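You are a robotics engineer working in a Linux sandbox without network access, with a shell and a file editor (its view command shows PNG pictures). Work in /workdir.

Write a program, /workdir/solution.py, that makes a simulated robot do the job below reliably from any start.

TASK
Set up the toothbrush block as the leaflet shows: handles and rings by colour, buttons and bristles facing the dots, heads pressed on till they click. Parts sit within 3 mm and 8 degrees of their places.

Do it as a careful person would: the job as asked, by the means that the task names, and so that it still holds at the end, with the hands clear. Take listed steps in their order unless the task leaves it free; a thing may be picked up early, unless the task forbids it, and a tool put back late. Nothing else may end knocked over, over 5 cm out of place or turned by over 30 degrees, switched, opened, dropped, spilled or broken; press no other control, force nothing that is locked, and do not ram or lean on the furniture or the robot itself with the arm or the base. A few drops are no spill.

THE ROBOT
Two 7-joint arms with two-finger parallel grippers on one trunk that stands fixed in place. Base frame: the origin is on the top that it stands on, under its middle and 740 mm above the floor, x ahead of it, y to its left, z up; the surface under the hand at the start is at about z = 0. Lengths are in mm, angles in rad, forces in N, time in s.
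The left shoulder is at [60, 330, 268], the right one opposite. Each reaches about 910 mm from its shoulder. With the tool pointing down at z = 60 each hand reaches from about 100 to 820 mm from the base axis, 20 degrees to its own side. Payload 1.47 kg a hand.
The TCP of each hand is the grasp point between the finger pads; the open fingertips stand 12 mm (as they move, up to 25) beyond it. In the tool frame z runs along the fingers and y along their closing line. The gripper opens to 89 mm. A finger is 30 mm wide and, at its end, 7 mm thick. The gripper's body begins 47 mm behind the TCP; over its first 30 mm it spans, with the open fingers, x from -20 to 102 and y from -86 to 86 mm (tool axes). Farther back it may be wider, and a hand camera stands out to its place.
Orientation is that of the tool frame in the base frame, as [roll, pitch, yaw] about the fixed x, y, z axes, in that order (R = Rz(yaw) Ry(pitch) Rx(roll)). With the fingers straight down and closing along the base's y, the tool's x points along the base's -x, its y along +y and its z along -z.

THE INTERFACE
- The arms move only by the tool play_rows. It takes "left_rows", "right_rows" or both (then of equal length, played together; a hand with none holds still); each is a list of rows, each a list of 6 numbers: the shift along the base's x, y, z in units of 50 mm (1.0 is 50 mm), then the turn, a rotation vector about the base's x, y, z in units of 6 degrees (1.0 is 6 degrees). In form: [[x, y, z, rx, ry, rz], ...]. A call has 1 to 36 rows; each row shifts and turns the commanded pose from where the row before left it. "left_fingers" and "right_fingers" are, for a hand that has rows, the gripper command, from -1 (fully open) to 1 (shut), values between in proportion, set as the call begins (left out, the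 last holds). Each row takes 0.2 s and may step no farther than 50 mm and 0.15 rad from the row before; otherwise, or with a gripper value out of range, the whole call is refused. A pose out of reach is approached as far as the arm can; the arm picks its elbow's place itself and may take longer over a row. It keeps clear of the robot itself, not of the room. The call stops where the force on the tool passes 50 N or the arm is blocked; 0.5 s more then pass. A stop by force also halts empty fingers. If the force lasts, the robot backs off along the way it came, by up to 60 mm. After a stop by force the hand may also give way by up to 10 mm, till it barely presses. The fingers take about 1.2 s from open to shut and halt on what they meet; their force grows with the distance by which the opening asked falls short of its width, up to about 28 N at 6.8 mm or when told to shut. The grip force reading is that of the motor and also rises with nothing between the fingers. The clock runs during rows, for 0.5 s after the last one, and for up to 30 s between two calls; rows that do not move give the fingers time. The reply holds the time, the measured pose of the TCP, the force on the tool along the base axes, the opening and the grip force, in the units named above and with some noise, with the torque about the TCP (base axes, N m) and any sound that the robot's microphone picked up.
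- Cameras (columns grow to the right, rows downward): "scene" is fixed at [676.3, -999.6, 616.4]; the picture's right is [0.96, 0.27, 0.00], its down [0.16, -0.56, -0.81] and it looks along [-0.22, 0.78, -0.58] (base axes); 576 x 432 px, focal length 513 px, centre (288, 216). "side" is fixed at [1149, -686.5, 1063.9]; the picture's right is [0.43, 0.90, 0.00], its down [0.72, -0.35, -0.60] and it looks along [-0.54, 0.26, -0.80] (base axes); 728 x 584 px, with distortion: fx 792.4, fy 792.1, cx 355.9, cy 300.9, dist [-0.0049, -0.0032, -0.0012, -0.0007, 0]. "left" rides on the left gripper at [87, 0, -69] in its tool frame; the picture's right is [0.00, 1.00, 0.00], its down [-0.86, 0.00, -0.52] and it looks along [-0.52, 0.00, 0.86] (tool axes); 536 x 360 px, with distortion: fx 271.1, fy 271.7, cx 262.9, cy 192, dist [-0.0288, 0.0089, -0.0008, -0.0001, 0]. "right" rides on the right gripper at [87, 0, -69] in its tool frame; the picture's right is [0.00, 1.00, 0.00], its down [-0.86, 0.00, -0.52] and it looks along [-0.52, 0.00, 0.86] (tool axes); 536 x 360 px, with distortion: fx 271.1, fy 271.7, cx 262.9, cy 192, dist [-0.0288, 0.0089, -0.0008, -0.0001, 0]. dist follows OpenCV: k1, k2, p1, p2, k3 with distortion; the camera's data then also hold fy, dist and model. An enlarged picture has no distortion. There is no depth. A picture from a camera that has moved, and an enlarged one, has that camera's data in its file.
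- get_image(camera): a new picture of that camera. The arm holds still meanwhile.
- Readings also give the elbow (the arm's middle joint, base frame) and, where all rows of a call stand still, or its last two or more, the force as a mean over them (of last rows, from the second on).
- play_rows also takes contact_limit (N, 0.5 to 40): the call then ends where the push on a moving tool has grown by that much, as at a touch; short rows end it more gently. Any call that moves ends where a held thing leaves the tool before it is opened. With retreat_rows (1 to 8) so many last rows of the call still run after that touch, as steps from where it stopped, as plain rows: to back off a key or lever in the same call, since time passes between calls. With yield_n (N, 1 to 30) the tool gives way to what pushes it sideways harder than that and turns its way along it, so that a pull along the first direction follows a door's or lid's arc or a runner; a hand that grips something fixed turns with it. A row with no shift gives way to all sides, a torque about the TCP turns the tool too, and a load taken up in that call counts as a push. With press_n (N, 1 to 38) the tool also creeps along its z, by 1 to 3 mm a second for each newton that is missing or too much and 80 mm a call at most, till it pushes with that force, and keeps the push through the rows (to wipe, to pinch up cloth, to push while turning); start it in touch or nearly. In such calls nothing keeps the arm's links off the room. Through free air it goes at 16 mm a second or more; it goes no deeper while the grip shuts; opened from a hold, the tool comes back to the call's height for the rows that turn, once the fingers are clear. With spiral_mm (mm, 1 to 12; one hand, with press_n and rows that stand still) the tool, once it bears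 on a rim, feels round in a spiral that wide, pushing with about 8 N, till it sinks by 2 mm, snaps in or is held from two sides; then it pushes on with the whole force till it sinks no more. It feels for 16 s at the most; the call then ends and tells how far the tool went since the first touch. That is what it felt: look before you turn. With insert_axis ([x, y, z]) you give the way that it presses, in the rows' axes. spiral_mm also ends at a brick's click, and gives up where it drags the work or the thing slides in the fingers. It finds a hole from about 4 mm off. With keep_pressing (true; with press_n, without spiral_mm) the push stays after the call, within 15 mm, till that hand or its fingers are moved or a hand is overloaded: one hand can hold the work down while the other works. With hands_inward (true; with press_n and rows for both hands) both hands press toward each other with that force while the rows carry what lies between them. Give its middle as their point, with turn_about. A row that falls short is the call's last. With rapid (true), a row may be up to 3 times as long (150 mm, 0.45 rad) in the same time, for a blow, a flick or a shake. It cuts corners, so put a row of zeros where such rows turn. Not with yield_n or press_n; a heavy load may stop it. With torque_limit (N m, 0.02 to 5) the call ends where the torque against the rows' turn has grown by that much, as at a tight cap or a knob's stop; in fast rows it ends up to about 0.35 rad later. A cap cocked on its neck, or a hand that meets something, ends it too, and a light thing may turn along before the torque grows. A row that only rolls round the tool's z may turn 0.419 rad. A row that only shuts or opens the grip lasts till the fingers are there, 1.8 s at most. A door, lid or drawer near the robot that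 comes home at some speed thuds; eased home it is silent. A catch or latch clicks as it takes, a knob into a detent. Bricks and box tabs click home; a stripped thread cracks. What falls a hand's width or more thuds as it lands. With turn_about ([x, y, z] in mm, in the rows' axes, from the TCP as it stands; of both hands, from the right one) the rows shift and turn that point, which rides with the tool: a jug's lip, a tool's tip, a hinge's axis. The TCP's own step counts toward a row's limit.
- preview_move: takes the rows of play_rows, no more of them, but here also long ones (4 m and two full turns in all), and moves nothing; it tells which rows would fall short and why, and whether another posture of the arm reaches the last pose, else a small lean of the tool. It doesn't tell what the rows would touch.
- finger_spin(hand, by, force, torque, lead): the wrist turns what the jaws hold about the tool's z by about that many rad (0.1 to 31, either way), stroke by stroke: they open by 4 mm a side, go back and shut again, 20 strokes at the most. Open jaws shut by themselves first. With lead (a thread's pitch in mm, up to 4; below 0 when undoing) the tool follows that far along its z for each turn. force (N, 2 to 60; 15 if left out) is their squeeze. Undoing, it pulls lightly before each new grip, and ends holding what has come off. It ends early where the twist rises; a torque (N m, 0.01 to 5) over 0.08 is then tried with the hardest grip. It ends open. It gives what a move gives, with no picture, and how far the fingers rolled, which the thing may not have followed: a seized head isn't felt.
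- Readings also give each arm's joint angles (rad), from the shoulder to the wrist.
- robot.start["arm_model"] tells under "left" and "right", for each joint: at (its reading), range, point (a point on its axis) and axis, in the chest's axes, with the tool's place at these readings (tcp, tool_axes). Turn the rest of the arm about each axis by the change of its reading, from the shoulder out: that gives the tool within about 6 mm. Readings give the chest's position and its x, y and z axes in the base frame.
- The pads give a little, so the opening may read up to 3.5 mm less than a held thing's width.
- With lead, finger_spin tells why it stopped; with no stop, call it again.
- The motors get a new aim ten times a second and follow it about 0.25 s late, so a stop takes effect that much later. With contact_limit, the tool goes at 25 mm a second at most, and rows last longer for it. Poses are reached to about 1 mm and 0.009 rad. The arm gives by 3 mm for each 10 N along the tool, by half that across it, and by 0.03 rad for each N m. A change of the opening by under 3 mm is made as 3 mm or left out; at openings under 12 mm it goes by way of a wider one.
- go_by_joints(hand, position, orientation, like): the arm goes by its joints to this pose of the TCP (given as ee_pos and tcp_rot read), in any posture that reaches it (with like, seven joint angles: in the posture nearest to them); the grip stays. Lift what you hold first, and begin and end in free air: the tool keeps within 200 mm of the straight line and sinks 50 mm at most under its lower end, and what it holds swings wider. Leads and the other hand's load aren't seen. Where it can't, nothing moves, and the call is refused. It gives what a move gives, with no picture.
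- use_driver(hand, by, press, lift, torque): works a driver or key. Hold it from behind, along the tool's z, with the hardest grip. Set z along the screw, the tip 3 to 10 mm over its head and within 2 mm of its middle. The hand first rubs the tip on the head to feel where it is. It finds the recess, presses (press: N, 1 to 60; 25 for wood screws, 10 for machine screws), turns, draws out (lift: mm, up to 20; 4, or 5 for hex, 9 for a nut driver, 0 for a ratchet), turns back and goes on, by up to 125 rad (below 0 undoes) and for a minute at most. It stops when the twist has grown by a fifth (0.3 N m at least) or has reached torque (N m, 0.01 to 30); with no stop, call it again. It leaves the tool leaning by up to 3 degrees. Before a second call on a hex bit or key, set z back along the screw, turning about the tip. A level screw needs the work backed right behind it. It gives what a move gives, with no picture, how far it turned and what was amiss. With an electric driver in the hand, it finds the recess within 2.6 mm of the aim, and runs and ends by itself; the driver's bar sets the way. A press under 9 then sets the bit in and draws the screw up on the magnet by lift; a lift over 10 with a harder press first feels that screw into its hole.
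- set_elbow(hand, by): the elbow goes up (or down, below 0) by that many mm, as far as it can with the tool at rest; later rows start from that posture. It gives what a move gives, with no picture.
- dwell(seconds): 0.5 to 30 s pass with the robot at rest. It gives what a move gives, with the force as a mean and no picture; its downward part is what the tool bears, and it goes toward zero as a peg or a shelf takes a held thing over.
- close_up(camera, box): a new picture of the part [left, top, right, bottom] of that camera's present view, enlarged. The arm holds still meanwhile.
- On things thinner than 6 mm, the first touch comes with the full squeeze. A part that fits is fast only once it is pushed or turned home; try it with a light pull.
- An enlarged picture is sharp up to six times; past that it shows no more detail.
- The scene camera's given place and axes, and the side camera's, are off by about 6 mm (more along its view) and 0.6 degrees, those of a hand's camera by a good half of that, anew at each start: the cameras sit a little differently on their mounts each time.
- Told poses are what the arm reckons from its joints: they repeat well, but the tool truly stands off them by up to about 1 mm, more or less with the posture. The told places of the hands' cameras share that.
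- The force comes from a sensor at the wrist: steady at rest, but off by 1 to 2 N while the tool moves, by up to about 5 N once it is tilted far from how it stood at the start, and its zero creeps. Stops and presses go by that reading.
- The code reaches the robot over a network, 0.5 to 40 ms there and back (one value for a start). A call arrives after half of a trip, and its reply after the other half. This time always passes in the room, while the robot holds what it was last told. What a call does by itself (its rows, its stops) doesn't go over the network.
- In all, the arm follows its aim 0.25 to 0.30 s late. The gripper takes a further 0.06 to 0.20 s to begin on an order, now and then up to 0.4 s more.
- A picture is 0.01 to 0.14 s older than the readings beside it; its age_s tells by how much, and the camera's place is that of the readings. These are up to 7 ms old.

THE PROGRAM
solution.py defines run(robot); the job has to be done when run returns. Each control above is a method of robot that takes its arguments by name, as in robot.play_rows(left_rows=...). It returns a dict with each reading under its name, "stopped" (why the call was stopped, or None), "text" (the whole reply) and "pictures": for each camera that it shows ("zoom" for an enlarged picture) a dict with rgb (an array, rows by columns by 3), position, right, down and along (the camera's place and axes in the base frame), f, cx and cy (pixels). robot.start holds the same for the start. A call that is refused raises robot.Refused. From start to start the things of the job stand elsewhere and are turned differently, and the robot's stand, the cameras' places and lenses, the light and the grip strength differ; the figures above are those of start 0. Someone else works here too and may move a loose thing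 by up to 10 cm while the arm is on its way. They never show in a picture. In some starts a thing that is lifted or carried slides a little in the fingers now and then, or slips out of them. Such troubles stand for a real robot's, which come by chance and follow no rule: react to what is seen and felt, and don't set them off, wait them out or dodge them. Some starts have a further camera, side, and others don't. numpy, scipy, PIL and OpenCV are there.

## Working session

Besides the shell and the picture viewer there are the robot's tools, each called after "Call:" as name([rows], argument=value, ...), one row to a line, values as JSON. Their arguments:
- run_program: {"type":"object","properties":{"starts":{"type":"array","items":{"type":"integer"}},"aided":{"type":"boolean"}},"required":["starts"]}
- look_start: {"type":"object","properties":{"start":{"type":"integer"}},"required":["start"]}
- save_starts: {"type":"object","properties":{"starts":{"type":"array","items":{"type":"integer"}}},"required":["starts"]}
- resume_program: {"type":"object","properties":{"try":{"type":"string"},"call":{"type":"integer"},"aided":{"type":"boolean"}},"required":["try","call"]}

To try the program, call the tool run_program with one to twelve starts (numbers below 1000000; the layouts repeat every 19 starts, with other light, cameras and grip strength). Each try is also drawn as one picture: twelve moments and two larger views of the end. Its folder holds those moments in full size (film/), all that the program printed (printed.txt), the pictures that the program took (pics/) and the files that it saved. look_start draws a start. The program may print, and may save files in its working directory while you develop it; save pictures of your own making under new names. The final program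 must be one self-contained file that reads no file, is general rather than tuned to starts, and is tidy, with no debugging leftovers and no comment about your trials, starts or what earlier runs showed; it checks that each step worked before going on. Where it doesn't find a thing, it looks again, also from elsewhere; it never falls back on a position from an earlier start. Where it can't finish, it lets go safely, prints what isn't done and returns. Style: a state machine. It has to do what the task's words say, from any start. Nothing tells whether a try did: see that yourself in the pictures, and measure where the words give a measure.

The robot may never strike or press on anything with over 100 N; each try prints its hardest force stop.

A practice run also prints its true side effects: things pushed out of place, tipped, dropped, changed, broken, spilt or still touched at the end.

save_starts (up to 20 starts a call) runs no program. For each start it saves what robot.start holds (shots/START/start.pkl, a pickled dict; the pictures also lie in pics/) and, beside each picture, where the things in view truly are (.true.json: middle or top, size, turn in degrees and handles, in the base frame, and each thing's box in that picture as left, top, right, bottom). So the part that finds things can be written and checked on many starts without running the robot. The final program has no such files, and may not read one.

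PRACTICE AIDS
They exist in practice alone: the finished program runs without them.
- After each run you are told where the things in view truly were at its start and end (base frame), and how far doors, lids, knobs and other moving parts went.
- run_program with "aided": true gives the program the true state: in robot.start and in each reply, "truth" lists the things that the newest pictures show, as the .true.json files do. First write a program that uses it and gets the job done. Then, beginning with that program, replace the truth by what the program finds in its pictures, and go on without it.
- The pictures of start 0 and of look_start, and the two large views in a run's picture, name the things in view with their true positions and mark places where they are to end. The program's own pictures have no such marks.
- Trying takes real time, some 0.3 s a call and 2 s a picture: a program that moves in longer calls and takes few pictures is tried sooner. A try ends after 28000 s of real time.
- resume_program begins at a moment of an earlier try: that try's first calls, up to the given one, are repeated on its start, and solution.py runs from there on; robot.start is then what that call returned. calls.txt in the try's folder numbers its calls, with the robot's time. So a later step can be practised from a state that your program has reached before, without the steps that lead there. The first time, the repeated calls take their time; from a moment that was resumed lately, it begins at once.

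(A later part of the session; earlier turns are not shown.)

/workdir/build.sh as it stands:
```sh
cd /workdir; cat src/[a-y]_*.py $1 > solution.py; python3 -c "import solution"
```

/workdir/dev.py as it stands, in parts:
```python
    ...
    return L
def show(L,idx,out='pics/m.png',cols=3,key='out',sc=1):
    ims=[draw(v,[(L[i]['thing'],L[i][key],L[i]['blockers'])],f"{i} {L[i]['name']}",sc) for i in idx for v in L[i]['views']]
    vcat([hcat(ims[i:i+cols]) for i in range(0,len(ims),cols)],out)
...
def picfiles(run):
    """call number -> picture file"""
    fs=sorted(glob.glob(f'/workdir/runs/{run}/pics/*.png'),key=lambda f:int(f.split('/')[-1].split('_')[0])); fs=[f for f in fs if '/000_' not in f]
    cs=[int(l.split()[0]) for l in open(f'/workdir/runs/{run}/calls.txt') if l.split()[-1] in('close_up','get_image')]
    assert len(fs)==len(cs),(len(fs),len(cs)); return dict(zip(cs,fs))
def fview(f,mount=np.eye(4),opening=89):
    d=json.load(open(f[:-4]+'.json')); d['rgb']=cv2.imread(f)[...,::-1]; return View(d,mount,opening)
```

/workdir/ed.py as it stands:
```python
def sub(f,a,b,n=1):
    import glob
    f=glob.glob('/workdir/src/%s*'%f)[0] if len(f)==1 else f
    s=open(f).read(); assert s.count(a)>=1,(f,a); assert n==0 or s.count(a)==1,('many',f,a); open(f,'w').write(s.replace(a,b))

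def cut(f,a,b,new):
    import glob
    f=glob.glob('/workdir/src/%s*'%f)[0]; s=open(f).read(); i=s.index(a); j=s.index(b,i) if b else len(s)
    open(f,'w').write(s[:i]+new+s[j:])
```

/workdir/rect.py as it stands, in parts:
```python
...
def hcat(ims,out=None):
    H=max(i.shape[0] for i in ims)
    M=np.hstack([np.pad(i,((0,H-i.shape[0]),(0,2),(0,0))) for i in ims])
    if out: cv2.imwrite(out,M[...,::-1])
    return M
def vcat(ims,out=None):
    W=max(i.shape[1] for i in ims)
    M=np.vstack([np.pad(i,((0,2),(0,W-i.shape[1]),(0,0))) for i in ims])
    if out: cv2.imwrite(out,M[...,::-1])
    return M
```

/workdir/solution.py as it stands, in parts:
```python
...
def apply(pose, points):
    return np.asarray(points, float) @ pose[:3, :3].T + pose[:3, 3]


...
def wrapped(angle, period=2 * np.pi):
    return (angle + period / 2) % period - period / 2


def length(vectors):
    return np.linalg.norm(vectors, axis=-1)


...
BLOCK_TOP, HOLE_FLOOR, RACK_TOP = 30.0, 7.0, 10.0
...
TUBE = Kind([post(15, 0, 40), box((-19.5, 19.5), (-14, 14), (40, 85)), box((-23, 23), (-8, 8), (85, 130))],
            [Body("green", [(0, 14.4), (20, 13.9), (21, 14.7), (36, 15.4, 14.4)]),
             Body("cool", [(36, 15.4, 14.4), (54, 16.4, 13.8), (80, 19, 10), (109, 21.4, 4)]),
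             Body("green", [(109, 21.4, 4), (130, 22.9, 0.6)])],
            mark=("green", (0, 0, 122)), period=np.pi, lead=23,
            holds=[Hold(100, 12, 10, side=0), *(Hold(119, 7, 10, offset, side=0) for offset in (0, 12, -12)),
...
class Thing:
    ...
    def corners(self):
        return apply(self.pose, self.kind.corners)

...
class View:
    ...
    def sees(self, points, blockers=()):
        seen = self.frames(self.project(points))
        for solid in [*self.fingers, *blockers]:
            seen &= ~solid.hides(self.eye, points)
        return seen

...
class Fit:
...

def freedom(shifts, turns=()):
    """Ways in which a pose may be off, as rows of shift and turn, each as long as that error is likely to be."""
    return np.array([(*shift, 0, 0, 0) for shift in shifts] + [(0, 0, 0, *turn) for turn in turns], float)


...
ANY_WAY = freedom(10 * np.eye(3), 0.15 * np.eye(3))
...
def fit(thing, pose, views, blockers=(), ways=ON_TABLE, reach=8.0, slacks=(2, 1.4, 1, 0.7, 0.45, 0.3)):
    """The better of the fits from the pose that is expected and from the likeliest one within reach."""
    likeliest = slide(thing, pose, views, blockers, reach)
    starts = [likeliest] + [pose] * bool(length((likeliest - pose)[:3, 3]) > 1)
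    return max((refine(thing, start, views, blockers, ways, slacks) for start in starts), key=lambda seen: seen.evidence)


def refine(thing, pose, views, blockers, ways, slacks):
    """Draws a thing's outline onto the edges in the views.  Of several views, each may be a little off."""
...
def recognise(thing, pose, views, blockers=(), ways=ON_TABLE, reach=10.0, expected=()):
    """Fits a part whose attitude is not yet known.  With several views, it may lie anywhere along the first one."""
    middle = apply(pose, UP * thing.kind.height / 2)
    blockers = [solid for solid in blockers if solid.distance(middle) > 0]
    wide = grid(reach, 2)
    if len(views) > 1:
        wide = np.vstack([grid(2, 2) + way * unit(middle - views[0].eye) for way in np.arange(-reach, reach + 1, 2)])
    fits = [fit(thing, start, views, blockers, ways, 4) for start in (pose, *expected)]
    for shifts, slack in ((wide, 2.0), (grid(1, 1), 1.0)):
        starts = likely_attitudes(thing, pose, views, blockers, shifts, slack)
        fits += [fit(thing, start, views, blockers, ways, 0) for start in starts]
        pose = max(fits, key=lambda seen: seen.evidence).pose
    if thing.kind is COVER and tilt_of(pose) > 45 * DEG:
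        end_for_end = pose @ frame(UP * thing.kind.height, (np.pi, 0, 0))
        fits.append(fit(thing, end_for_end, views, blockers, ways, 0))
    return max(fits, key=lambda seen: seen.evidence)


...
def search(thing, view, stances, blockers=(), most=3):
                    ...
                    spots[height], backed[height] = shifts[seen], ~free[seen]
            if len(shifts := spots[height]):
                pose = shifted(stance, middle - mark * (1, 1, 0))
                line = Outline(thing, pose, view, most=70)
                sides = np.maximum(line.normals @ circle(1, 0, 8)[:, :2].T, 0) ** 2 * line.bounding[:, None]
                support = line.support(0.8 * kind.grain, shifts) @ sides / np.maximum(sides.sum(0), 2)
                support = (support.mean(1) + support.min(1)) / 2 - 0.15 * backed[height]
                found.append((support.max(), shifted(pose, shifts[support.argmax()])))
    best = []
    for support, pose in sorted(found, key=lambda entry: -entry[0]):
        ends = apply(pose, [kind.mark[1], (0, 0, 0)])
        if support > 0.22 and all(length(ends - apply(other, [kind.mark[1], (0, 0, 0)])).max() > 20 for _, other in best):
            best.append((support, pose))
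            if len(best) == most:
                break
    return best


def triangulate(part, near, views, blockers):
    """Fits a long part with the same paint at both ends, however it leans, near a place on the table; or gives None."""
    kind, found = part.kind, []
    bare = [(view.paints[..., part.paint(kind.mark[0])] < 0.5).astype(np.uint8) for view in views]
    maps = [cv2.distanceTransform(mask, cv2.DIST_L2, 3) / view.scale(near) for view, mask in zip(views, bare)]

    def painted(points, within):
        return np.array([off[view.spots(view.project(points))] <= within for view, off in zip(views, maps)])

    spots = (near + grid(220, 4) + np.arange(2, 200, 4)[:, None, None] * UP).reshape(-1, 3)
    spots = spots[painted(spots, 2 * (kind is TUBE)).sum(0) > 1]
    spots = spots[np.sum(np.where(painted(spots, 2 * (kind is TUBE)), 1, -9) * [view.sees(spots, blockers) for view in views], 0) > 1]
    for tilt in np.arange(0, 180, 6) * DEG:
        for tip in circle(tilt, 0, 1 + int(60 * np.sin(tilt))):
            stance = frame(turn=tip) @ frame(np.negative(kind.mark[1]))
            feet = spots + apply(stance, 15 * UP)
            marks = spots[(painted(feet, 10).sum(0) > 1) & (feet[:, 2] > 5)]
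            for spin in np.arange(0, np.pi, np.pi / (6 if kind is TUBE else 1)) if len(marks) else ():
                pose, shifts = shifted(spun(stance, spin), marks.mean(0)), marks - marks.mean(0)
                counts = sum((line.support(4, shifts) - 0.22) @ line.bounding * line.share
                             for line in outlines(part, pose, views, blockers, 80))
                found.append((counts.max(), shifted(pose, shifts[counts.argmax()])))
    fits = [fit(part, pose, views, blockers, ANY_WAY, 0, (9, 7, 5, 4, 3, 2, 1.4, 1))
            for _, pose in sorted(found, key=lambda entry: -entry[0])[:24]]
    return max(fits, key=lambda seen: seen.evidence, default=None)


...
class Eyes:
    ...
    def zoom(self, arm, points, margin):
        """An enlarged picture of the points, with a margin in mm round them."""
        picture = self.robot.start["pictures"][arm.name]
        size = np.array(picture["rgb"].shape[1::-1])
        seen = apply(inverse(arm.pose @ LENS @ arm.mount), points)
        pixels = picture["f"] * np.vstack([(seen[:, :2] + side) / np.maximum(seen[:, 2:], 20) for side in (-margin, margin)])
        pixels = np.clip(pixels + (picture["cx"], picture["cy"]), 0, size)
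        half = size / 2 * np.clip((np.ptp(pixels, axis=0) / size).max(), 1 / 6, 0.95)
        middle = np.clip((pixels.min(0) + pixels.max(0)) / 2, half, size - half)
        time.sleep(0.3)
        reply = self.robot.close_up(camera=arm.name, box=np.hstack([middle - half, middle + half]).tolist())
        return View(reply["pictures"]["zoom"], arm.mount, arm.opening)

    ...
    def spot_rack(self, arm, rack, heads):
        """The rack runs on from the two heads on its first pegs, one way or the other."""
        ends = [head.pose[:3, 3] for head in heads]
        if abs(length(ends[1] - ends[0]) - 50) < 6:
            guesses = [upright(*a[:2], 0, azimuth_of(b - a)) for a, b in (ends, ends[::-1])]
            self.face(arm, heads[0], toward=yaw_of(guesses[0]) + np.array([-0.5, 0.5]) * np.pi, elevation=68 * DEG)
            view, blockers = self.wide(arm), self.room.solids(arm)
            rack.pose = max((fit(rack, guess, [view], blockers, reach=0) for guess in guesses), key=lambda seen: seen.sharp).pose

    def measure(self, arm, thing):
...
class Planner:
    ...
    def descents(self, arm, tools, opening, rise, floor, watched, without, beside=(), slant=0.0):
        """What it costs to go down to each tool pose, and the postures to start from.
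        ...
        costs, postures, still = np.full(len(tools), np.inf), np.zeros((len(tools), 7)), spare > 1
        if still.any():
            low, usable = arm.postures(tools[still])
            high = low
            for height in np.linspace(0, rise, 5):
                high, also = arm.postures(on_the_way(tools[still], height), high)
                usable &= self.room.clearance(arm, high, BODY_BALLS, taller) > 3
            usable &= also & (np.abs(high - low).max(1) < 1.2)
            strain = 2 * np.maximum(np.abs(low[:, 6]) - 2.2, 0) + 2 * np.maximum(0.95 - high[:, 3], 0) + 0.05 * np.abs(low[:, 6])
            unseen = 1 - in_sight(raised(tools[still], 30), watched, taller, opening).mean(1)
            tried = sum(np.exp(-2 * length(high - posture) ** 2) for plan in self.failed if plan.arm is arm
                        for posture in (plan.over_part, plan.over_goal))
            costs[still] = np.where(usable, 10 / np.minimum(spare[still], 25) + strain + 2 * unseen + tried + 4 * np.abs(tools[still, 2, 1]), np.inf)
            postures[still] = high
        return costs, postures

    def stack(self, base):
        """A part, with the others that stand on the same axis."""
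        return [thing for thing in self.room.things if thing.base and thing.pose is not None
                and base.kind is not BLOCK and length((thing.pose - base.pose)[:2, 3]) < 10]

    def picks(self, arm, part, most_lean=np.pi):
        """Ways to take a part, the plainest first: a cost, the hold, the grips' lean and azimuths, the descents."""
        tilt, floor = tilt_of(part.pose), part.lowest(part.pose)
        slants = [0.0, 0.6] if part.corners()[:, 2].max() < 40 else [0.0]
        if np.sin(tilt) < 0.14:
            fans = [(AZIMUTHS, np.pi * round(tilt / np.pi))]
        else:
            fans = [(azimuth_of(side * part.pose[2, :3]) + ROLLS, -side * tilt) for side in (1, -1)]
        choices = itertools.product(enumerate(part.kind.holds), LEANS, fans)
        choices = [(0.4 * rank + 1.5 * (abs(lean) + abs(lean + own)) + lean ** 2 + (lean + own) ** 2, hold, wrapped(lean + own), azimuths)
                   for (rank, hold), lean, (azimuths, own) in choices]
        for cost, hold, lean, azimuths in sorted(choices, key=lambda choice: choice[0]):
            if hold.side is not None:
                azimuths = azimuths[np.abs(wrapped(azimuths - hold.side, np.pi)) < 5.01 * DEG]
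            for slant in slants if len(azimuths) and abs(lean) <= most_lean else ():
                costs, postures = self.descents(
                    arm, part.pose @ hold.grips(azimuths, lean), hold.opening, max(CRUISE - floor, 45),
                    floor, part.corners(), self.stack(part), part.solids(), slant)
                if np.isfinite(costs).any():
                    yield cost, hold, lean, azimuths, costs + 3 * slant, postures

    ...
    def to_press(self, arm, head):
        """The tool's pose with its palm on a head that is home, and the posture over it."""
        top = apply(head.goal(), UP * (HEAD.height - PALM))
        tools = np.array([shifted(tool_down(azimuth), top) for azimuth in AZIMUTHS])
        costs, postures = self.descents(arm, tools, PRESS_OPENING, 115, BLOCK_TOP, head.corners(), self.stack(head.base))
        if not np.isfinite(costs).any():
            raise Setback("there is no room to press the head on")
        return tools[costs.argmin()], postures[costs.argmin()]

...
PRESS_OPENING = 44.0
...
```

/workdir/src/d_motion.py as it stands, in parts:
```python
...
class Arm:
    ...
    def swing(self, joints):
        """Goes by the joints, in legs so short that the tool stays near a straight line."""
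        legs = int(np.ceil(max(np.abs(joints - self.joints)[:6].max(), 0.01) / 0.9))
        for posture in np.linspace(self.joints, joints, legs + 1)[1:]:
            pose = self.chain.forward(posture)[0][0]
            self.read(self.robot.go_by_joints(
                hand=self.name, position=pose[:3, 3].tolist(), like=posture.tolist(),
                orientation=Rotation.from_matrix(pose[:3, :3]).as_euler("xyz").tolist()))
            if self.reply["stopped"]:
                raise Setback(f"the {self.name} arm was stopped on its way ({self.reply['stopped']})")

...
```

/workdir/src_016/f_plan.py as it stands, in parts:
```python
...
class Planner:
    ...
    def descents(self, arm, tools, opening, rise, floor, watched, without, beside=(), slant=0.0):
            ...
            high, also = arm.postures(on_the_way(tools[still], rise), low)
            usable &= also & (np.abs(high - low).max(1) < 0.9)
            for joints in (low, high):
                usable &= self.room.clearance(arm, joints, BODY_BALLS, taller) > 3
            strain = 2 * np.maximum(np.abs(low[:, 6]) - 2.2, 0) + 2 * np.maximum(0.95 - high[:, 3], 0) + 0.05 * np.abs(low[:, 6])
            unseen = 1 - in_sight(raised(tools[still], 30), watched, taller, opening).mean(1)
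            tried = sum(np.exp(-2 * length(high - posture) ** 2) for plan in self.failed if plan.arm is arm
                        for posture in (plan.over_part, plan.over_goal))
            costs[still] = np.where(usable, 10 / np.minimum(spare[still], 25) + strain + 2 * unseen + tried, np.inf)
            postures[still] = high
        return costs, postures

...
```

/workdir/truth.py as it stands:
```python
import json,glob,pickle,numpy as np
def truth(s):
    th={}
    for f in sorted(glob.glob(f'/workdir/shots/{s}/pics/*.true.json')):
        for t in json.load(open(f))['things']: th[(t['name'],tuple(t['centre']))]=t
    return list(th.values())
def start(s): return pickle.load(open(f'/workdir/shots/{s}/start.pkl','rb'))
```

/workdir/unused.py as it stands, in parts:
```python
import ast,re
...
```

```bash
cd /workdir && cat > e.py <<'EOF'
from ed import *
sub('c','''    return max((refine(thing, start, views, blockers, ways, slacks) for start in starts), key=lambda seen: seen.evidence)
''','''    return best_founded(refine(thing, start, views, blockers, ways, slacks) for start in starts)
''')
sub('c','''def freedom(shifts, turns=()):''','''def best_founded(fits):
    return max(fits, key=lambda seen: seen.evidence, default=None)


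def freedom(shifts, turns=()):''')
sub('c','''        pose = max(fits, key=lambda seen: seen.evidence).pose''','''        pose = best_founded(fits).pose''')
sub('c','''        fits.append(fit(thing, end_for_end, views, blockers, ways, 0))
    return max(fits, key=lambda seen: seen.evidence)''','''        fits.append(fit(thing, end_for_end, views, blockers, ways, 0))
    return best_founded(fits)''')
sub('c','''    best = []
    for support, pose in sorted(found, key=lambda entry: -entry[0]):
        ends = apply(pose, [kind.mark[1], (0, 0, 0)])
        if support > 0.22 and all(length(ends - apply(other, [kind.mark[1], (0, 0, 0)])).max() > 20 for _, other in best):
''','''    best, ends = [], [kind.mark[1], (0, 0, 0)]
    for support, pose in sorted(found, key=lambda entry: -entry[0]):
        if support > 0.22 and all(length(apply(pose - other, ends)).max() > 20 for _, other in best):
''')
sub('c','''    spots = spots[np.sum(np.where(painted(spots, 2 * (kind is TUBE)), 1, -9) * [view.sees(spots, blockers) for view in views], 0) > 1]
''','''    votes = np.where(painted(spots, 2 * (kind is TUBE)), 1, -9) * [view.sees(spots, blockers) for view in views]
    spots = spots[votes.sum(0) > 1]
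''')
sub('c','''    fits = [fit(part, pose, views, blockers, ANY_WAY, 0, (9, 7, 5, 4, 3, 2, 1.4, 1))
            for _, pose in sorted(found, key=lambda entry: -entry[0])[:24]]
    return max(fits, key=lambda seen: seen.evidence, default=None)''','''    return best_founded(fit(part, pose, views, blockers, ANY_WAY, 0, (9, 7, 5, 4, 3, 2, 1.4, 1))
                        for _, pose in sorted(found, key=lambda entry: -entry[0])[:24])''')
sub('e','''        pixels = picture["f"] * np.vstack([(seen[:, :2] + side) / np.maximum(seen[:, 2:], 20) for side in (-margin, margin)])
        pixels = np.clip(pixels + (picture["cx"], picture["cy"]), 0, size)
''','''        rays = np.vstack([(seen[:, :2] + side) / np.maximum(seen[:, 2:], 20) for side in (-margin, margin)])
        pixels = np.clip(picture["f"] * rays + (picture["cx"], picture["cy"]), 0, size)
''')
sub('e','''            rack.pose = max((fit(rack, guess, [view], blockers, reach=0) for guess in guesses), key=lambda seen: seen.sharp).pose
''','''            fits = [fit(rack, guess, [view], blockers, reach=0) for guess in guesses]
            rack.pose = max(fits, key=lambda seen: seen.sharp).pose
''')
sub('f','''            strain = 2 * np.maximum(np.abs(low[:, 6]) - 2.2, 0) + 2 * np.maximum(0.95 - high[:, 3], 0) + 0.05 * np.abs(low[:, 6])
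''','''            wrist, elbow, roll = np.abs(low[:, 6]), high[:, 3], np.abs(tools[still, 2, 1])
            strain = 2 * np.maximum(wrist - 2.2, 0) + 2 * np.maximum(0.95 - elbow, 0) + 0.05 * wrist + 4 * roll
''')
sub('f',' + 2 * unseen + tried + 4 * np.abs(tools[still, 2, 1]), np.inf)',' + 2 * unseen + tried, np.inf)')
sub('f','''        choices = [(0.4 * rank + 1.5 * (abs(lean) + abs(lean + own)) + lean ** 2 + (lean + own) ** 2, hold, wrapped(lean + own), azimuths)
                   for (rank, hold), lean, (azimuths, own) in choices]''','''        choices = [(0.4 * rank + 1.5 * (abs(lean) + abs(lean + own)) + lean ** 2 + (lean + own) ** 2,
                    hold, wrapped(lean + own), azimuths) for (rank, hold), lean, (azimuths, own) in choices]''')
sub('f','''        costs, postures = self.descents(arm, tools, PRESS_OPENING, 115, BLOCK_TOP, head.corners(), self.stack(head.base))
''','''        costs, postures = self.descents(arm, tools, PRESS_OPENING, 115, BLOCK_TOP, head.corners(),
                                        self.stack(head.base))
''')
EOF
python3 e.py && sh build.sh && awk 'length>120' solution.py; python3 unused.py
```

```text
['__post_init__']
likely_attitudes {'row'}
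```

Call:
run_program(starts=[100,101,102,103,104,105])

```text
start 100: the program ran to its end; ended at 900 s after 530 calls; force stops 0; side effects: none; picture: runs/034_start100/film.png
truly, at the start (base frame, mm): toothbrush block middle [301.0, -307.0, 15.0], turned 40.0 degrees; teal toothbrush handle middle [159.0, -174.0, 79.0], turned 15.0 degrees; teal marker ring middle [552.0, -552.0, 13.0], turned -130.0 degrees; brush cover middle [338.0, -413.0, 18.0], turned 97.0 degrees; pink toothbrush handle middle [95.0, -132.0, 79.0], turned -83.0 degrees; pink marker ring middle [412.0, -684.0, 3.0], turned 116.0 degrees; brush cover middle [698.0, -366.0, 18.0], turned 32.0 degrees; rinsing beaker middle [577.0, -690.0, 43.0], turned 63.0 degrees; mint toothpaste tube middle [261.0, -92.0, 65.0], turned -59.0 degrees; brush head middle [470.0, -456.0, 44.0], turned -75.0 degrees; brush head middle [506.0, -492.0, 44.0], turned -10.0 degrees; leaflet middle [532.0, -91.0, 133.0], turned -62.0 degrees
truly, at the end (base frame, mm): toothbrush block middle [301.0, -307.0, 15.0], turned 40.0 degrees; teal toothbrush handle middle [226.0, -369.0, 86.0], turned 40.0 degrees; teal marker ring middle [226.0, -369.0, 142.0], turned -115.0 degrees; brush cover middle [226.0, -368.0, 198.0], turned 117.0 degrees; pink toothbrush handle middle [273.0, -329.0, 86.0], turned 38.0 degrees; pink marker ring middle [274.0, -328.0, 142.0], turned 162.0 degrees; brush cover middle [273.0, -329.0, 198.0], turned 158.0 degrees; rinsing beaker middle [369.0, -250.0, 50.0], turned 133.0 degrees; mint toothpaste tube middle [318.0, -293.0, 72.0], turned -140.0 degrees; brush head middle [274.0, -330.0, 179.0], turned 37.0 degrees; brush head middle [226.0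, -369.0, 179.0], turned 41.0 degrees; leaflet middle [532.0, -91.0, 133.0], turned -62.0 degrees
The block is set up.

start 101: the program ran to its end; ended at 949 s after 573 calls; force stops 0; side effects: none; picture: runs/034_start101/film.png
truly, at the start (base frame, mm): toothbrush block middle [358.0, -178.0, 15.0], turned -51.0 degrees; teal toothbrush handle middle [134.0, -93.0, 79.0], turned -49.0 degrees; teal marker ring middle [397.0, -438.0, 3.0], turned 35.0 degrees; brush cover middle [640.0, -344.0, 18.0], turned 106.0 degrees; pink toothbrush handle middle [129.0, -184.0, 79.0], turned -67.0 degrees; pink marker ring middle [620.0, -433.0, 3.0], turned -25.0 degrees; brush cover middle [485.0, -172.0, 18.0], turned -156.0 degrees; rinsing beaker middle [552.0, -249.0, 43.0], turned -163.0 degrees; mint toothpaste tube middle [207.0, -41.0, 65.0], turned -68.0 degrees; brush head middle [470.0, -385.0, 44.0], turned -75.0 degrees; brush head middle [506.0, -421.0, 44.0], turned -10.0 degrees; leaflet middle [573.0, 19.0, 133.0], turned -34.0 degrees
truly, at the end (base frame, mm): toothbrush block middle [358.0, -178.0, 15.0], turned -51.0 degrees; teal toothbrush handle middle [297.0, -101.0, 86.0], turned -52.0 degrees; teal marker ring middle [297.0, -101.0, 142.0], turned 103.0 degrees; brush cover middle [335.0, -150.0, 198.0], turned 77.0 degrees; pink toothbrush handle middle [335.0, -150.0, 86.0], turned -51.0 degrees; pink marker ring middle [336.0, -149.0, 142.0], turned -21.0 degrees; brush cover middle [297.0, -101.0, 199.0], turned -61.0 degrees; rinsing beaker middle [413.0, -247.0, 50.0], turned 136.0 degrees; mint toothpaste tube middle [372.0, -196.0, 72.0], turned 128.0 degrees; brush head middle [334.0, -150.0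, 179.0], turned -51.0 degrees; brush head middle [296.0, -102.0, 179.0], turned -52.0 degrees; leaflet middle [573.0, 19.0, 133.0], turned -34.0 degrees
PICK: the teal brush's cover is not where it was expected
The block is set up.

start 102: the program ran to its end; ended at 1272 s after 711 calls; force stops 0; side effects: none; picture: runs/034_start102/film.png
truly, at the start (base frame, mm): toothbrush block middle [306.0, 354.0, 15.0], turned 163.0 degrees; teal toothbrush handle middle [458.0, 477.0, 79.0], turned -99.0 degrees; teal marker ring middle [110.0, 61.0, 13.0], turned -131.0 degrees; brush cover middle [20.0, 189.0, 18.0], turned -1.0 degrees; pink toothbrush handle middle [500.0, 430.0, 79.0], turned -141.0 degrees; pink marker ring middle [42.0, 69.0, 9.0], turned -9.0 degrees; brush cover middle [314.0, -2.0, 18.0], turned 70.0 degrees; rinsing beaker middle [166.0, 241.0, 43.0], turned 147.0 degrees; mint toothpaste tube middle [360.0, 531.0, 65.0], turned 128.0 degrees; brush head middle [180.0, 167.0, 44.0], turned -165.0 degrees; brush head middle [144.0, 131.0, 44.0], turned -100.0 degrees; leaflet middle [594.0, 185.0, 133.0], turned -144.0 degrees
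truly, at the end (base frame, mm): toothbrush block middle [306.0, 354.0, 15.0], turned 163.0 degrees; teal toothbrush handle middle [400.0, 326.0, 86.0], turned 166.0 degrees; teal marker ring middle [400.0, 326.0, 142.0], turned 179.0 degrees; brush cover middle [341.0, 344.0, 198.0], turned 111.0 degrees; pink toothbrush handle middle [341.0, 344.0, 86.0], turned 163.0 degrees; pink marker ring middle [342.0, 344.0, 142.0], turned -155.0 degrees; brush cover middle [400.0, 326.0, 198.0], turned 104.0 degrees; rinsing beaker middle [222.0, 381.0, 50.0], turned -60.0 degrees; mint toothpaste tube middle [284.0, 360.0, 72.0], turned -17.0 degrees; brush head middle [341.0, 345.0, 179.0], turned 164.0 degrees; brush head middle [400.0, 326.0, 179.0], turned 165.0 degrees; leaflet middle [594.0, 185.0, 133.0], turned -144.0 degrees
PLACE: the teal brush's head is not where it was expected
The block is set up.

start 103: the program ran to its end; ended at 870 s after 518 calls; force stops 0; side effects: none; picture: runs/034_start103/film.png
truly, at the start (base frame, mm): toothbrush block middle [431.0, -253.0, 15.0], turned 144.0 degrees; teal toothbrush handle middle [207.0, -257.0, 79.0], turned -34.0 degrees; teal marker ring middle [751.0, -400.0, 3.0], turned -60.0 degrees; brush cover middle [331.0, -365.0, 18.0], turned -2.0 degrees; pink toothbrush handle middle [273.0, -148.0, 79.0], turned -39.0 degrees; pink marker ring middle [687.0, -497.0, 3.0], turned 152.0 degrees; brush cover middle [419.0, -558.0, 18.0], turned 140.0 degrees; rinsing beaker middle [379.0, -453.0, 43.0], turned -128.0 degrees; mint toothpaste tube middle [153.0, -81.0, 65.0], turned -74.0 degrees; brush head middle [505.0, -421.0, 44.0], turned -75.0 degrees; brush head middle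 [541.0, -457.0, 44.0], turned -10.0 degrees; leaflet middle [588.0, -40.0, 133.0], turned -51.0 degrees
truly, at the end (base frame, mm): toothbrush block middle [431.0, -253.0, 15.0], turned 144.0 degrees; teal toothbrush handle middle [511.0, -310.0, 86.0], turned 146.0 degrees; teal marker ring middle [511.0, -309.0, 142.0], turned -53.0 degrees; brush cover middle [510.0, -310.0, 198.0], turned -69.0 degrees; pink toothbrush handle middle [460.0, -273.0, 86.0], turned 144.0 degrees; pink marker ring middle [461.0, -274.0, 142.0], turned 157.0 degrees; brush cover middle [460.0, -273.0, 198.0], turned 164.0 degrees; rinsing beaker middle [360.0, -202.0, 50.0], turned 35.0 degrees; mint toothpaste tube middle [413.0, -239.0, 72.0], turned -36.0 degrees; brush head middle [461.0, -272.0, 179.0], turned 144.0 degrees; brush head middle [511.0, -309.0, 179.0], turned 143.0 degrees; leaflet middle [588.0, -40.0, 133.0], turned -51.0 degrees
The block is set up.

start 104: the program ran to its end; ended at 1043 s after 623 calls; force stops 0; side effects: none; picture: runs/034_start104/film.png
truly, at the start (base frame, mm): toothbrush block middle [375.0, 230.0, 15.0], turned 54.0 degrees; teal toothbrush handle middle [529.0, 337.0, 79.0], turned -73.0 degrees; teal marker ring middle [100.0, 176.0, 3.0], turned 20.0 degrees; brush cover middle [248.0, 39.0, 18.0], turned 9.0 degrees; pink toothbrush handle middle [587.0, 290.0, 79.0], turned -180.0 degrees; pink marker ring middle [175.0, -58.0, 3.0], turned 104.0 degrees; brush cover middle [34.0, 141.0, 18.0], turned 110.0 degrees; rinsing beaker middle [243.0, -134.0, 43.0], turned -6.0 degrees; mint toothpaste tube middle [687.0, 354.0, 65.0], turned 71.0 degrees; brush head middle [180.0, 96.0, 44.0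], turned -165.0 degrees; brush head middle [144.0, 60.0, 44.0], turned -100.0 degrees; leaflet middle [629.0, 35.0, 133.0], turned -141.0 degrees
truly, at the end (base frame, mm): toothbrush block middle [375.0, 230.0, 15.0], turned 54.0 degrees; teal toothbrush handle middle [316.0, 151.0, 86.0], turned 54.0 degrees; teal marker ring middle [316.0, 151.0, 142.0], turned 122.0 degrees; brush cover middle [354.0, 201.0, 198.0], turned 94.0 degrees; pink toothbrush handle middle [354.0, 201.0, 86.0], turned 53.0 degrees; pink marker ring middle [354.0, 201.0, 142.0], turned 167.0 degrees; brush cover middle [317.0, 151.0, 198.0], turned -175.0 degrees; rinsing beaker middle [427.0, 302.0, 50.0], turned 119.0 degrees; mint toothpaste tube middle [388.0, 248.0, 72.0], turned -127.0 degrees; brush head middle [354.0, 201.0, 179.0], turned 55.0 degrees; brush head middle [317.0, 151.0, 179.0], turned 53.0 degrees; leaflet middle [629.0, 35.0, 133.0], turned -141.0 degrees
PLACE: the pink ring is not where it was expected
The block is set up.

start 105: the program ran to its end; ended at 911 s after 546 calls; force stops 0; side effects: none; picture: runs/034_start105/film.png
truly, at the start (base frame, mm): toothbrush block middle [397.0, -308.0, 15.0], turned -3.0 degrees; teal toothbrush handle middle [194.0, -132.0, 79.0], turned -44.0 degrees; teal marker ring middle [577.0, -473.0, 13.0], turned -41.0 degrees; brush cover middle [526.0, -551.0, 18.0], turned 57.0 degrees; pink toothbrush handle middle [103.0, -102.0, 79.0], turned -89.0 degrees; pink marker ring middle [584.0, -625.0, 3.0], turned -52.0 degrees; brush cover middle [789.0, -516.0, 18.0], turned 98.0 degrees; rinsing beaker middle [692.0, -497.0, 43.0], turned 35.0 degrees; mint toothpaste tube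 middle [396.0, -77.0, 65.0], turned -98.0 degrees; brush head middle [505.0, -421.0, 44.0], turned -75.0 degrees; brush head middle [541.0, -457.0, 44.0], turned -10.0 degrees; leaflet middle [612.0, -60.0, 133.0], turned -50.0 degrees
truly, at the end (base frame, mm): toothbrush block middle [397.0, -308.0, 15.0], turned -3.0 degrees; teal toothbrush handle middle [299.0, -304.0, 86.0], turned -3.0 degrees; teal marker ring middle [300.0, -304.0, 142.0], turned -135.0 degrees; brush cover middle [300.0, -304.0, 198.0], turned 95.0 degrees; pink toothbrush handle middle [361.0, -306.0, 86.0], turned -4.0 degrees; pink marker ring middle [361.0, -306.0, 142.0], turned -17.0 degrees; brush cover middle [361.0, -306.0, 198.0], turned 116.0 degrees; rinsing beaker middle [485.0, -312.0, 50.0], turned 43.0 degrees; mint toothpaste tube middle [419.0, -308.0, 72.0], turned 178.0 degrees; brush head middle [361.0, -307.0, 179.0], turned -4.0 degrees; brush head middle [299.0, -304.0, 179.0], turned -3.0 degrees
PRESS: the pink brush's head is not where it was expected
The block is set up.
```

```bash
cd /workdir; cp solution.py solution_034.py; cp -r src src_034; ls runs/034_start102 runs/034_start105; ls runs/034_start102/pics | wc -l; du -sh runs; df -h . | tail -1; grep -n -i "true\|truly" -r runs/034_start102/*.txt | head -3
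```

```text
runs/034_start102:
calls.txt
film
film.png
pics
printed.txt
solution.py

runs/034_start105:
calls.txt
film
film.png
pics
printed.txt
solution.py
388
1.3G	runs
/dev/vda        252G  2.9G   79G   4% /
```

View /workdir/runs/034_start102/film.png

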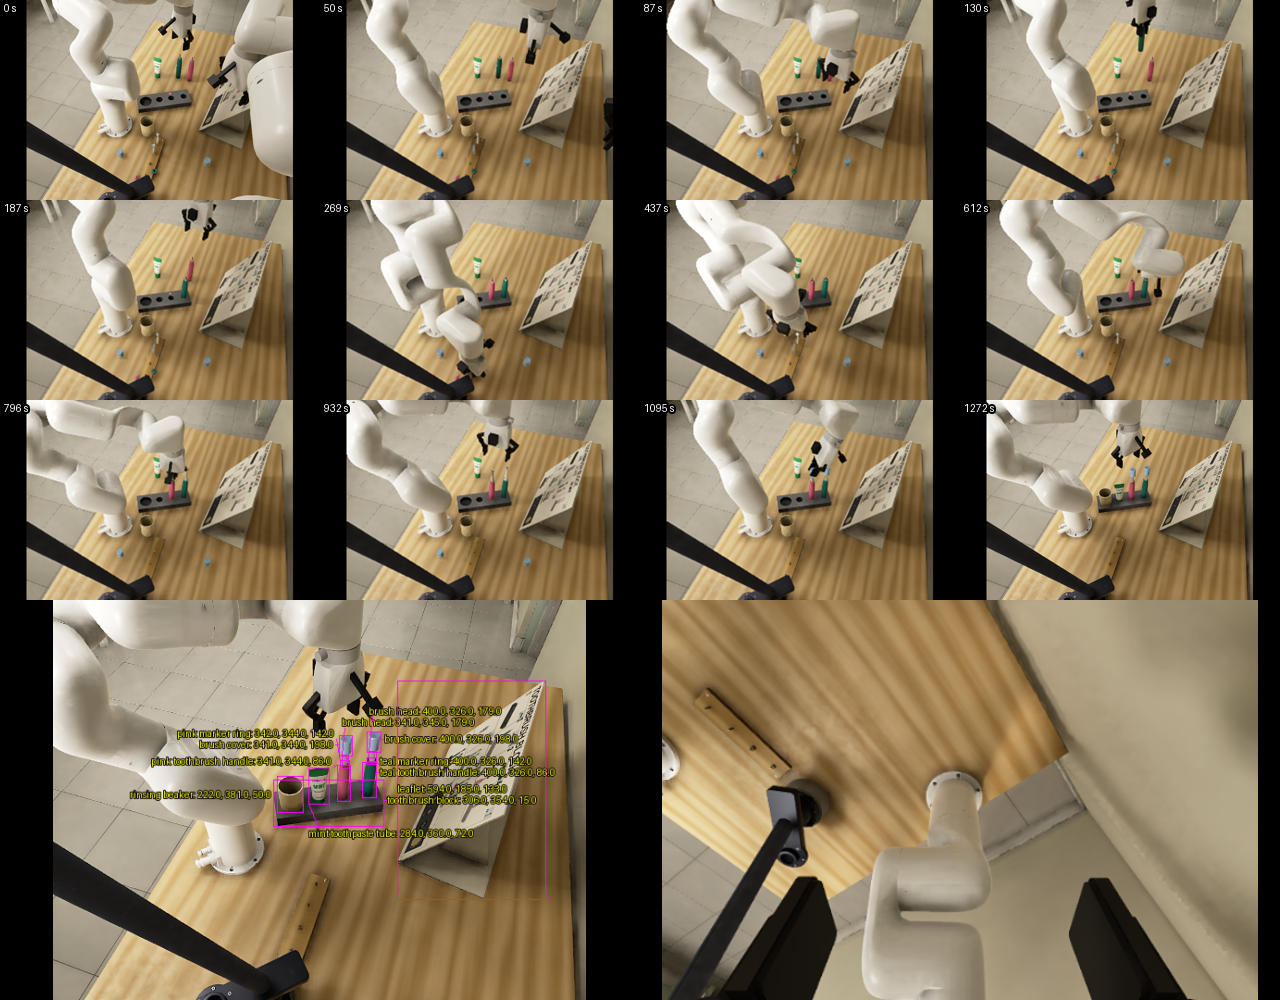

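```bash
cd /workdir && head -5 runs/034_start105/calls.txt; ls runs/034_start105/pics | head -8; cat replay.py | head -40; cat mont.py; cat ok.py
```

```text
1 1.2 s play_rows
2 2.5 s play_rows
3 2.6 s get_image
4 2.6 s get_image
5 3.0 s get_image
000_left.json
000_left.png
000_right.json
000_right.png
000_scene.json
000_scene.png
000_side.json
000_side.png
from dev import *
import multiprocessing as mp
RUNS=sorted(os.path.basename(r) for r in glob.glob('runs/01[4-9]_*')+glob.glob('runs/0[2-9]*'))
def errs(thing,pose,t):
    m=apply(pose,(0,-1.*(thing.kind is HEAD),thing.kind.height/2))-t['centre']
    tl=tilt_of(pose)/DEG; tt=t['tilt']
    if thing.kind is RING: tl,tt=min(tl,180-tl),min(tt,180-tt)
    return [length(m[:2]),m[2],wrapped(yaw_of(pose)-t['yaw']*DEG,thing.kind.period or 1e-9)/DEG*(tt<5),tl-tt]
def one(a):
    run,kinds=a; out=[]
    try: L=load(run)
    except Exception: return out
    for i,e in enumerate(L):
        if e['by']!='measure' or len(e['views'])!=1 or e['name'].split()[-1] not in kinds: continue
        j=i+1
        while j<len(L) and L[j]['by']=='measure' and len(L[j]['views'])>1: j+=1
        f=L[j-1]; t=f['truth']
        if j==i+1 or t is None or length(apply(e['pose'],UP*e['thing'].kind.height/2)-t['centre'])>20: continue
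        pose=e['pose']; t0=time.time()
        for g in L[i:j]:
            s=recognise(g['thing'],pose,g['views'],g['blockers'],g['ways'],g['reach'],[e['pose']]); pose=s.pose
        out.append((e['name'].split()[-1],run,j-1,errs(e['thing'],pose,t),s.painted,s.sharp,t['tilt'],time.time()-t0))
    return out
if __name__=='__main__':
    kinds=sys.argv[1].split(',')
    with mp.Pool(2) as p: R=sum(p.map(one,[(r,kinds) for r in RUNS],1),[])
    for k in kinds:
        r=[x for x in R if x[0]==k]; E=np.abs([x[3] for x in r])
        print(k,len(r),'med',np.median(E,0).round(1),'p90',np.percentile(E,90,0).round(1),'p',np.percentile([x[4] for x in r],[0,10]).round(2),'s',np.percentile([x[5] for x in r],[0,10]).round(2),'%.1fs'%np.mean([x[7] for x in r]))
        for x in [x for x,e in zip(r,E) if (e>(2,2,4,7)).any()][:12]: print('   ',x[1],x[2],np.round(x[3],1),'p%.2f s%.2f'%x[4:6],x[6])
import sys
from PIL import Image, ImageDraw
def mont(fs,out,cols=3,w=None):
    ims=[Image.open(f).convert('RGB') for f in fs]
    if w: ims=[i.resize((w,int(i.height*w/i.width)),Image.LANCZOS) for i in ims]
    W=max(i.width for i in ims);H=max(i.height for i in ims)
    M=Image.new('RGB',(W*cols,H*((len(ims)+cols-1)//cols)))
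    for k,i in enumerate(ims):
        ImageDraw.Draw(i).text((3,3),'/'.join(fs[k].split('/')[-3::2])[-30:],fill=(255,0,0))
        M.paste(i,(k%cols*W,k//cols*H))
    M.save(out)
if __name__=='__main__':
    mont(sys.argv[4:],sys.argv[1],int(sys.argv[2]),int(sys.argv[3]) or None)
# judge runs from the truth at their end (kept in each run's folder by hand: reads film json if present)
import glob,sys,os
print(os.listdir(glob.glob('runs/'+sys.argv[1])[0]), os.listdir(glob.glob('runs/'+sys.argv[1])[0]+'/film'))
```

```bash
cd /workdir && cat > seq.py <<'EOF'
import sys
from dev import *
run=sys.argv[1]; P=picfiles(run)
C=[l.split() for l in open(f'runs/{run}/calls.txt')]
if len(sys.argv)==2:
    s=''
    for c in C:
        n=int(c[0])
        if n%20==0: s+=' [%d]'%n
        s+={'play_rows':'.','go_by_joints':'J','close_up':'z','get_image':'W'}[c[-1]]
    print(s)
else:
    a,b=map(int,sys.argv[2:4]); w=int(sys.argv[4]) if len(sys.argv)>4 else 260; ims=[]
    for n,f in P.items():
        if a<=n<=b:
            v=fview(f); im=cv2.resize(v.rgb,(w,w*2//3),interpolation=cv2.INTER_AREA)
            t='%d %s'%(n,v.tool[:3,3].round().astype(int)); cv2.putText(im,t,(2,11),0,.38,(255,255,255),3); cv2.putText(im,t,(2,11),0,.38,(0,0,0),1); ims.append(im)
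    k=1560//w; vcat([hcat(ims[i:i+k]) for i in range(0,len(ims),k)],'pics/m.png')
EOF
for s in 102 104 105; do python3 seq.py 034_start$s; done
```

```text
..WWWWJJzJzJzJzJWzz [20]zzzzzzzzzJJWJJJWJJWz [40]JJWzJJWJJJzJzJzJzJ.z [60].z......J.zz.zz..... [80].....JzJzJzJzJzJzJ.z [100].z.......J.zz.zz.... [120].JzJzJJzJzJ.z.z..... [140]..JJ.z.z..........Jz [160]JzJJzJJJzJ.z.z...... [180].JJJJ.z......JzJzJ.z [200].z.........J.z.z.... [220].JzJzJJzJzJ.z.z..... [240].J....JJzzzJJzJzzJzz [260]JJWzzJJzJzJ.z.z..... [280]...J.zz......JzJzJJ. [300]z.z.........JJJ.zz.z [320]z...........JJzJzJJz [340]JzJ.z.z............J [360]zJzJJzJzJ.z......... [380]...........JzJzJJzJz [400]JzJzJ.z.z........JJ. [420]zz.zz......JzJJzJJ.z [440].z..........JzJJJzJJ [460]zJJJzJ.z............ [480]..................Jz [500]JJJzJzJJJzJ.z.z..... [520]....JzJJzJJzJJJzJJJz [540]JzJ.z.z.......J.zz.z [560]z......JzJJJzJJJJzJJ [580]zJJ.z.z...........JJ [600]J.zz.zz.....JzJJzJJz [620]JzJ.z.z......J.zz.zz [640]........JzJJzJzJzJ.z [660].z......JJJJ.zz.zz.. [680].zz..........JzJzzzJ [700]JJzJJJzz....
..WWWWJJJJzJzJzJzJW [20]zzzzzzzzzzzzJWzzJJWJ [40]JJzJzJ.z.z......J.zz [60].zz..........JzJzJ.z [80].z..........JzJzJJzJ [100]zJzJ.z.z......J.zz.z [120]z..........JzJzJzJzJ [140].z.z.......JJ.z.z... [160]..JzJzJzJJzJ.z.z.... [180].......J....zJJJJJzJ [200]zJzJzJJzJJJJzJJzJzzz [220]JzzJJJWzJJJJzJzJ.z.z [240].......J.z.z.....JzJ [260]zJzJzJ.z.z.......... [280].J.zz.zz...........J [300]zJzJ.z.............. [320].......JzJzJJzJzJzJz [340]J.z.z......JJ.zz.zz. [360]..........JzJJzJJ.z. [380]z...........JzJJzJJz [400]JJJzJJ.z............ [420]..................Jz [440]JJJzJJzJzJJzJJJzJ.z. [460]z.......JJ.zz.zz.... [480]......JzJJzJJzJzJ.z. [500]z...........JJ.zz.zz [520]..........JzJJJzJJzJ [540]zJ.z.z......JJ.zz.zz [560]..........JzJzJJzJzJ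 [580].z.z.......JJ.zz.zz. [600].........JzJzzzzJJzz [620]....
..WWWWJJJzJzJzJzJWz [20]zzzzzzzzzzzzzzzJWzzJ [40]WJJzJzJzJzJ.z.z..... [60]...J.zz.zz......JzJz [80]JJzJzJ.z.z.......JJ. [100]zz.zz..........JzJzJ [120]zJzJ.z.z......JJ.z.z [140].........JzJzJJzJJzJ [160].z.z...........JJ.z. [180]z..........JzJzJzJzJ [200].z.z......JJ.zz.zz.. [220]........JzJzJ.z..... [240]..................Jz [260]JzJzJzJzJzJ.z.z..... [280]..J.zz.zz........... [300]JzJJzJ.z..zJJzJJzJJz [320]JJzJJzJzJzJzJzJ.z... [340].................... [360]JzJJJzJJzJzJzJzJ.z.z [380]..........JJ.zz.zz.. [400]........JzJJJzJJzJzJ [420].z.z.........JJJ.zz. [440]zz..........JzJJzJJz [460]JzJ.z.z........J.zz. [480]zz..........JzJzJJzJ [500]zJ.z.z.......JJ.zz.z [520]z..........JzJzzzJzJ [540]zJz....
```

```bash
cd /workdir && python3 seq.py 034_start105 284 337 312; cp pics/m.png pics/m1.png;  python3 seq.py 034_start104 176 256 220; cp pics/m.png pics/m2.png; python3 seq.py 034_start102 230 345 195
```

```text
(no output)
```

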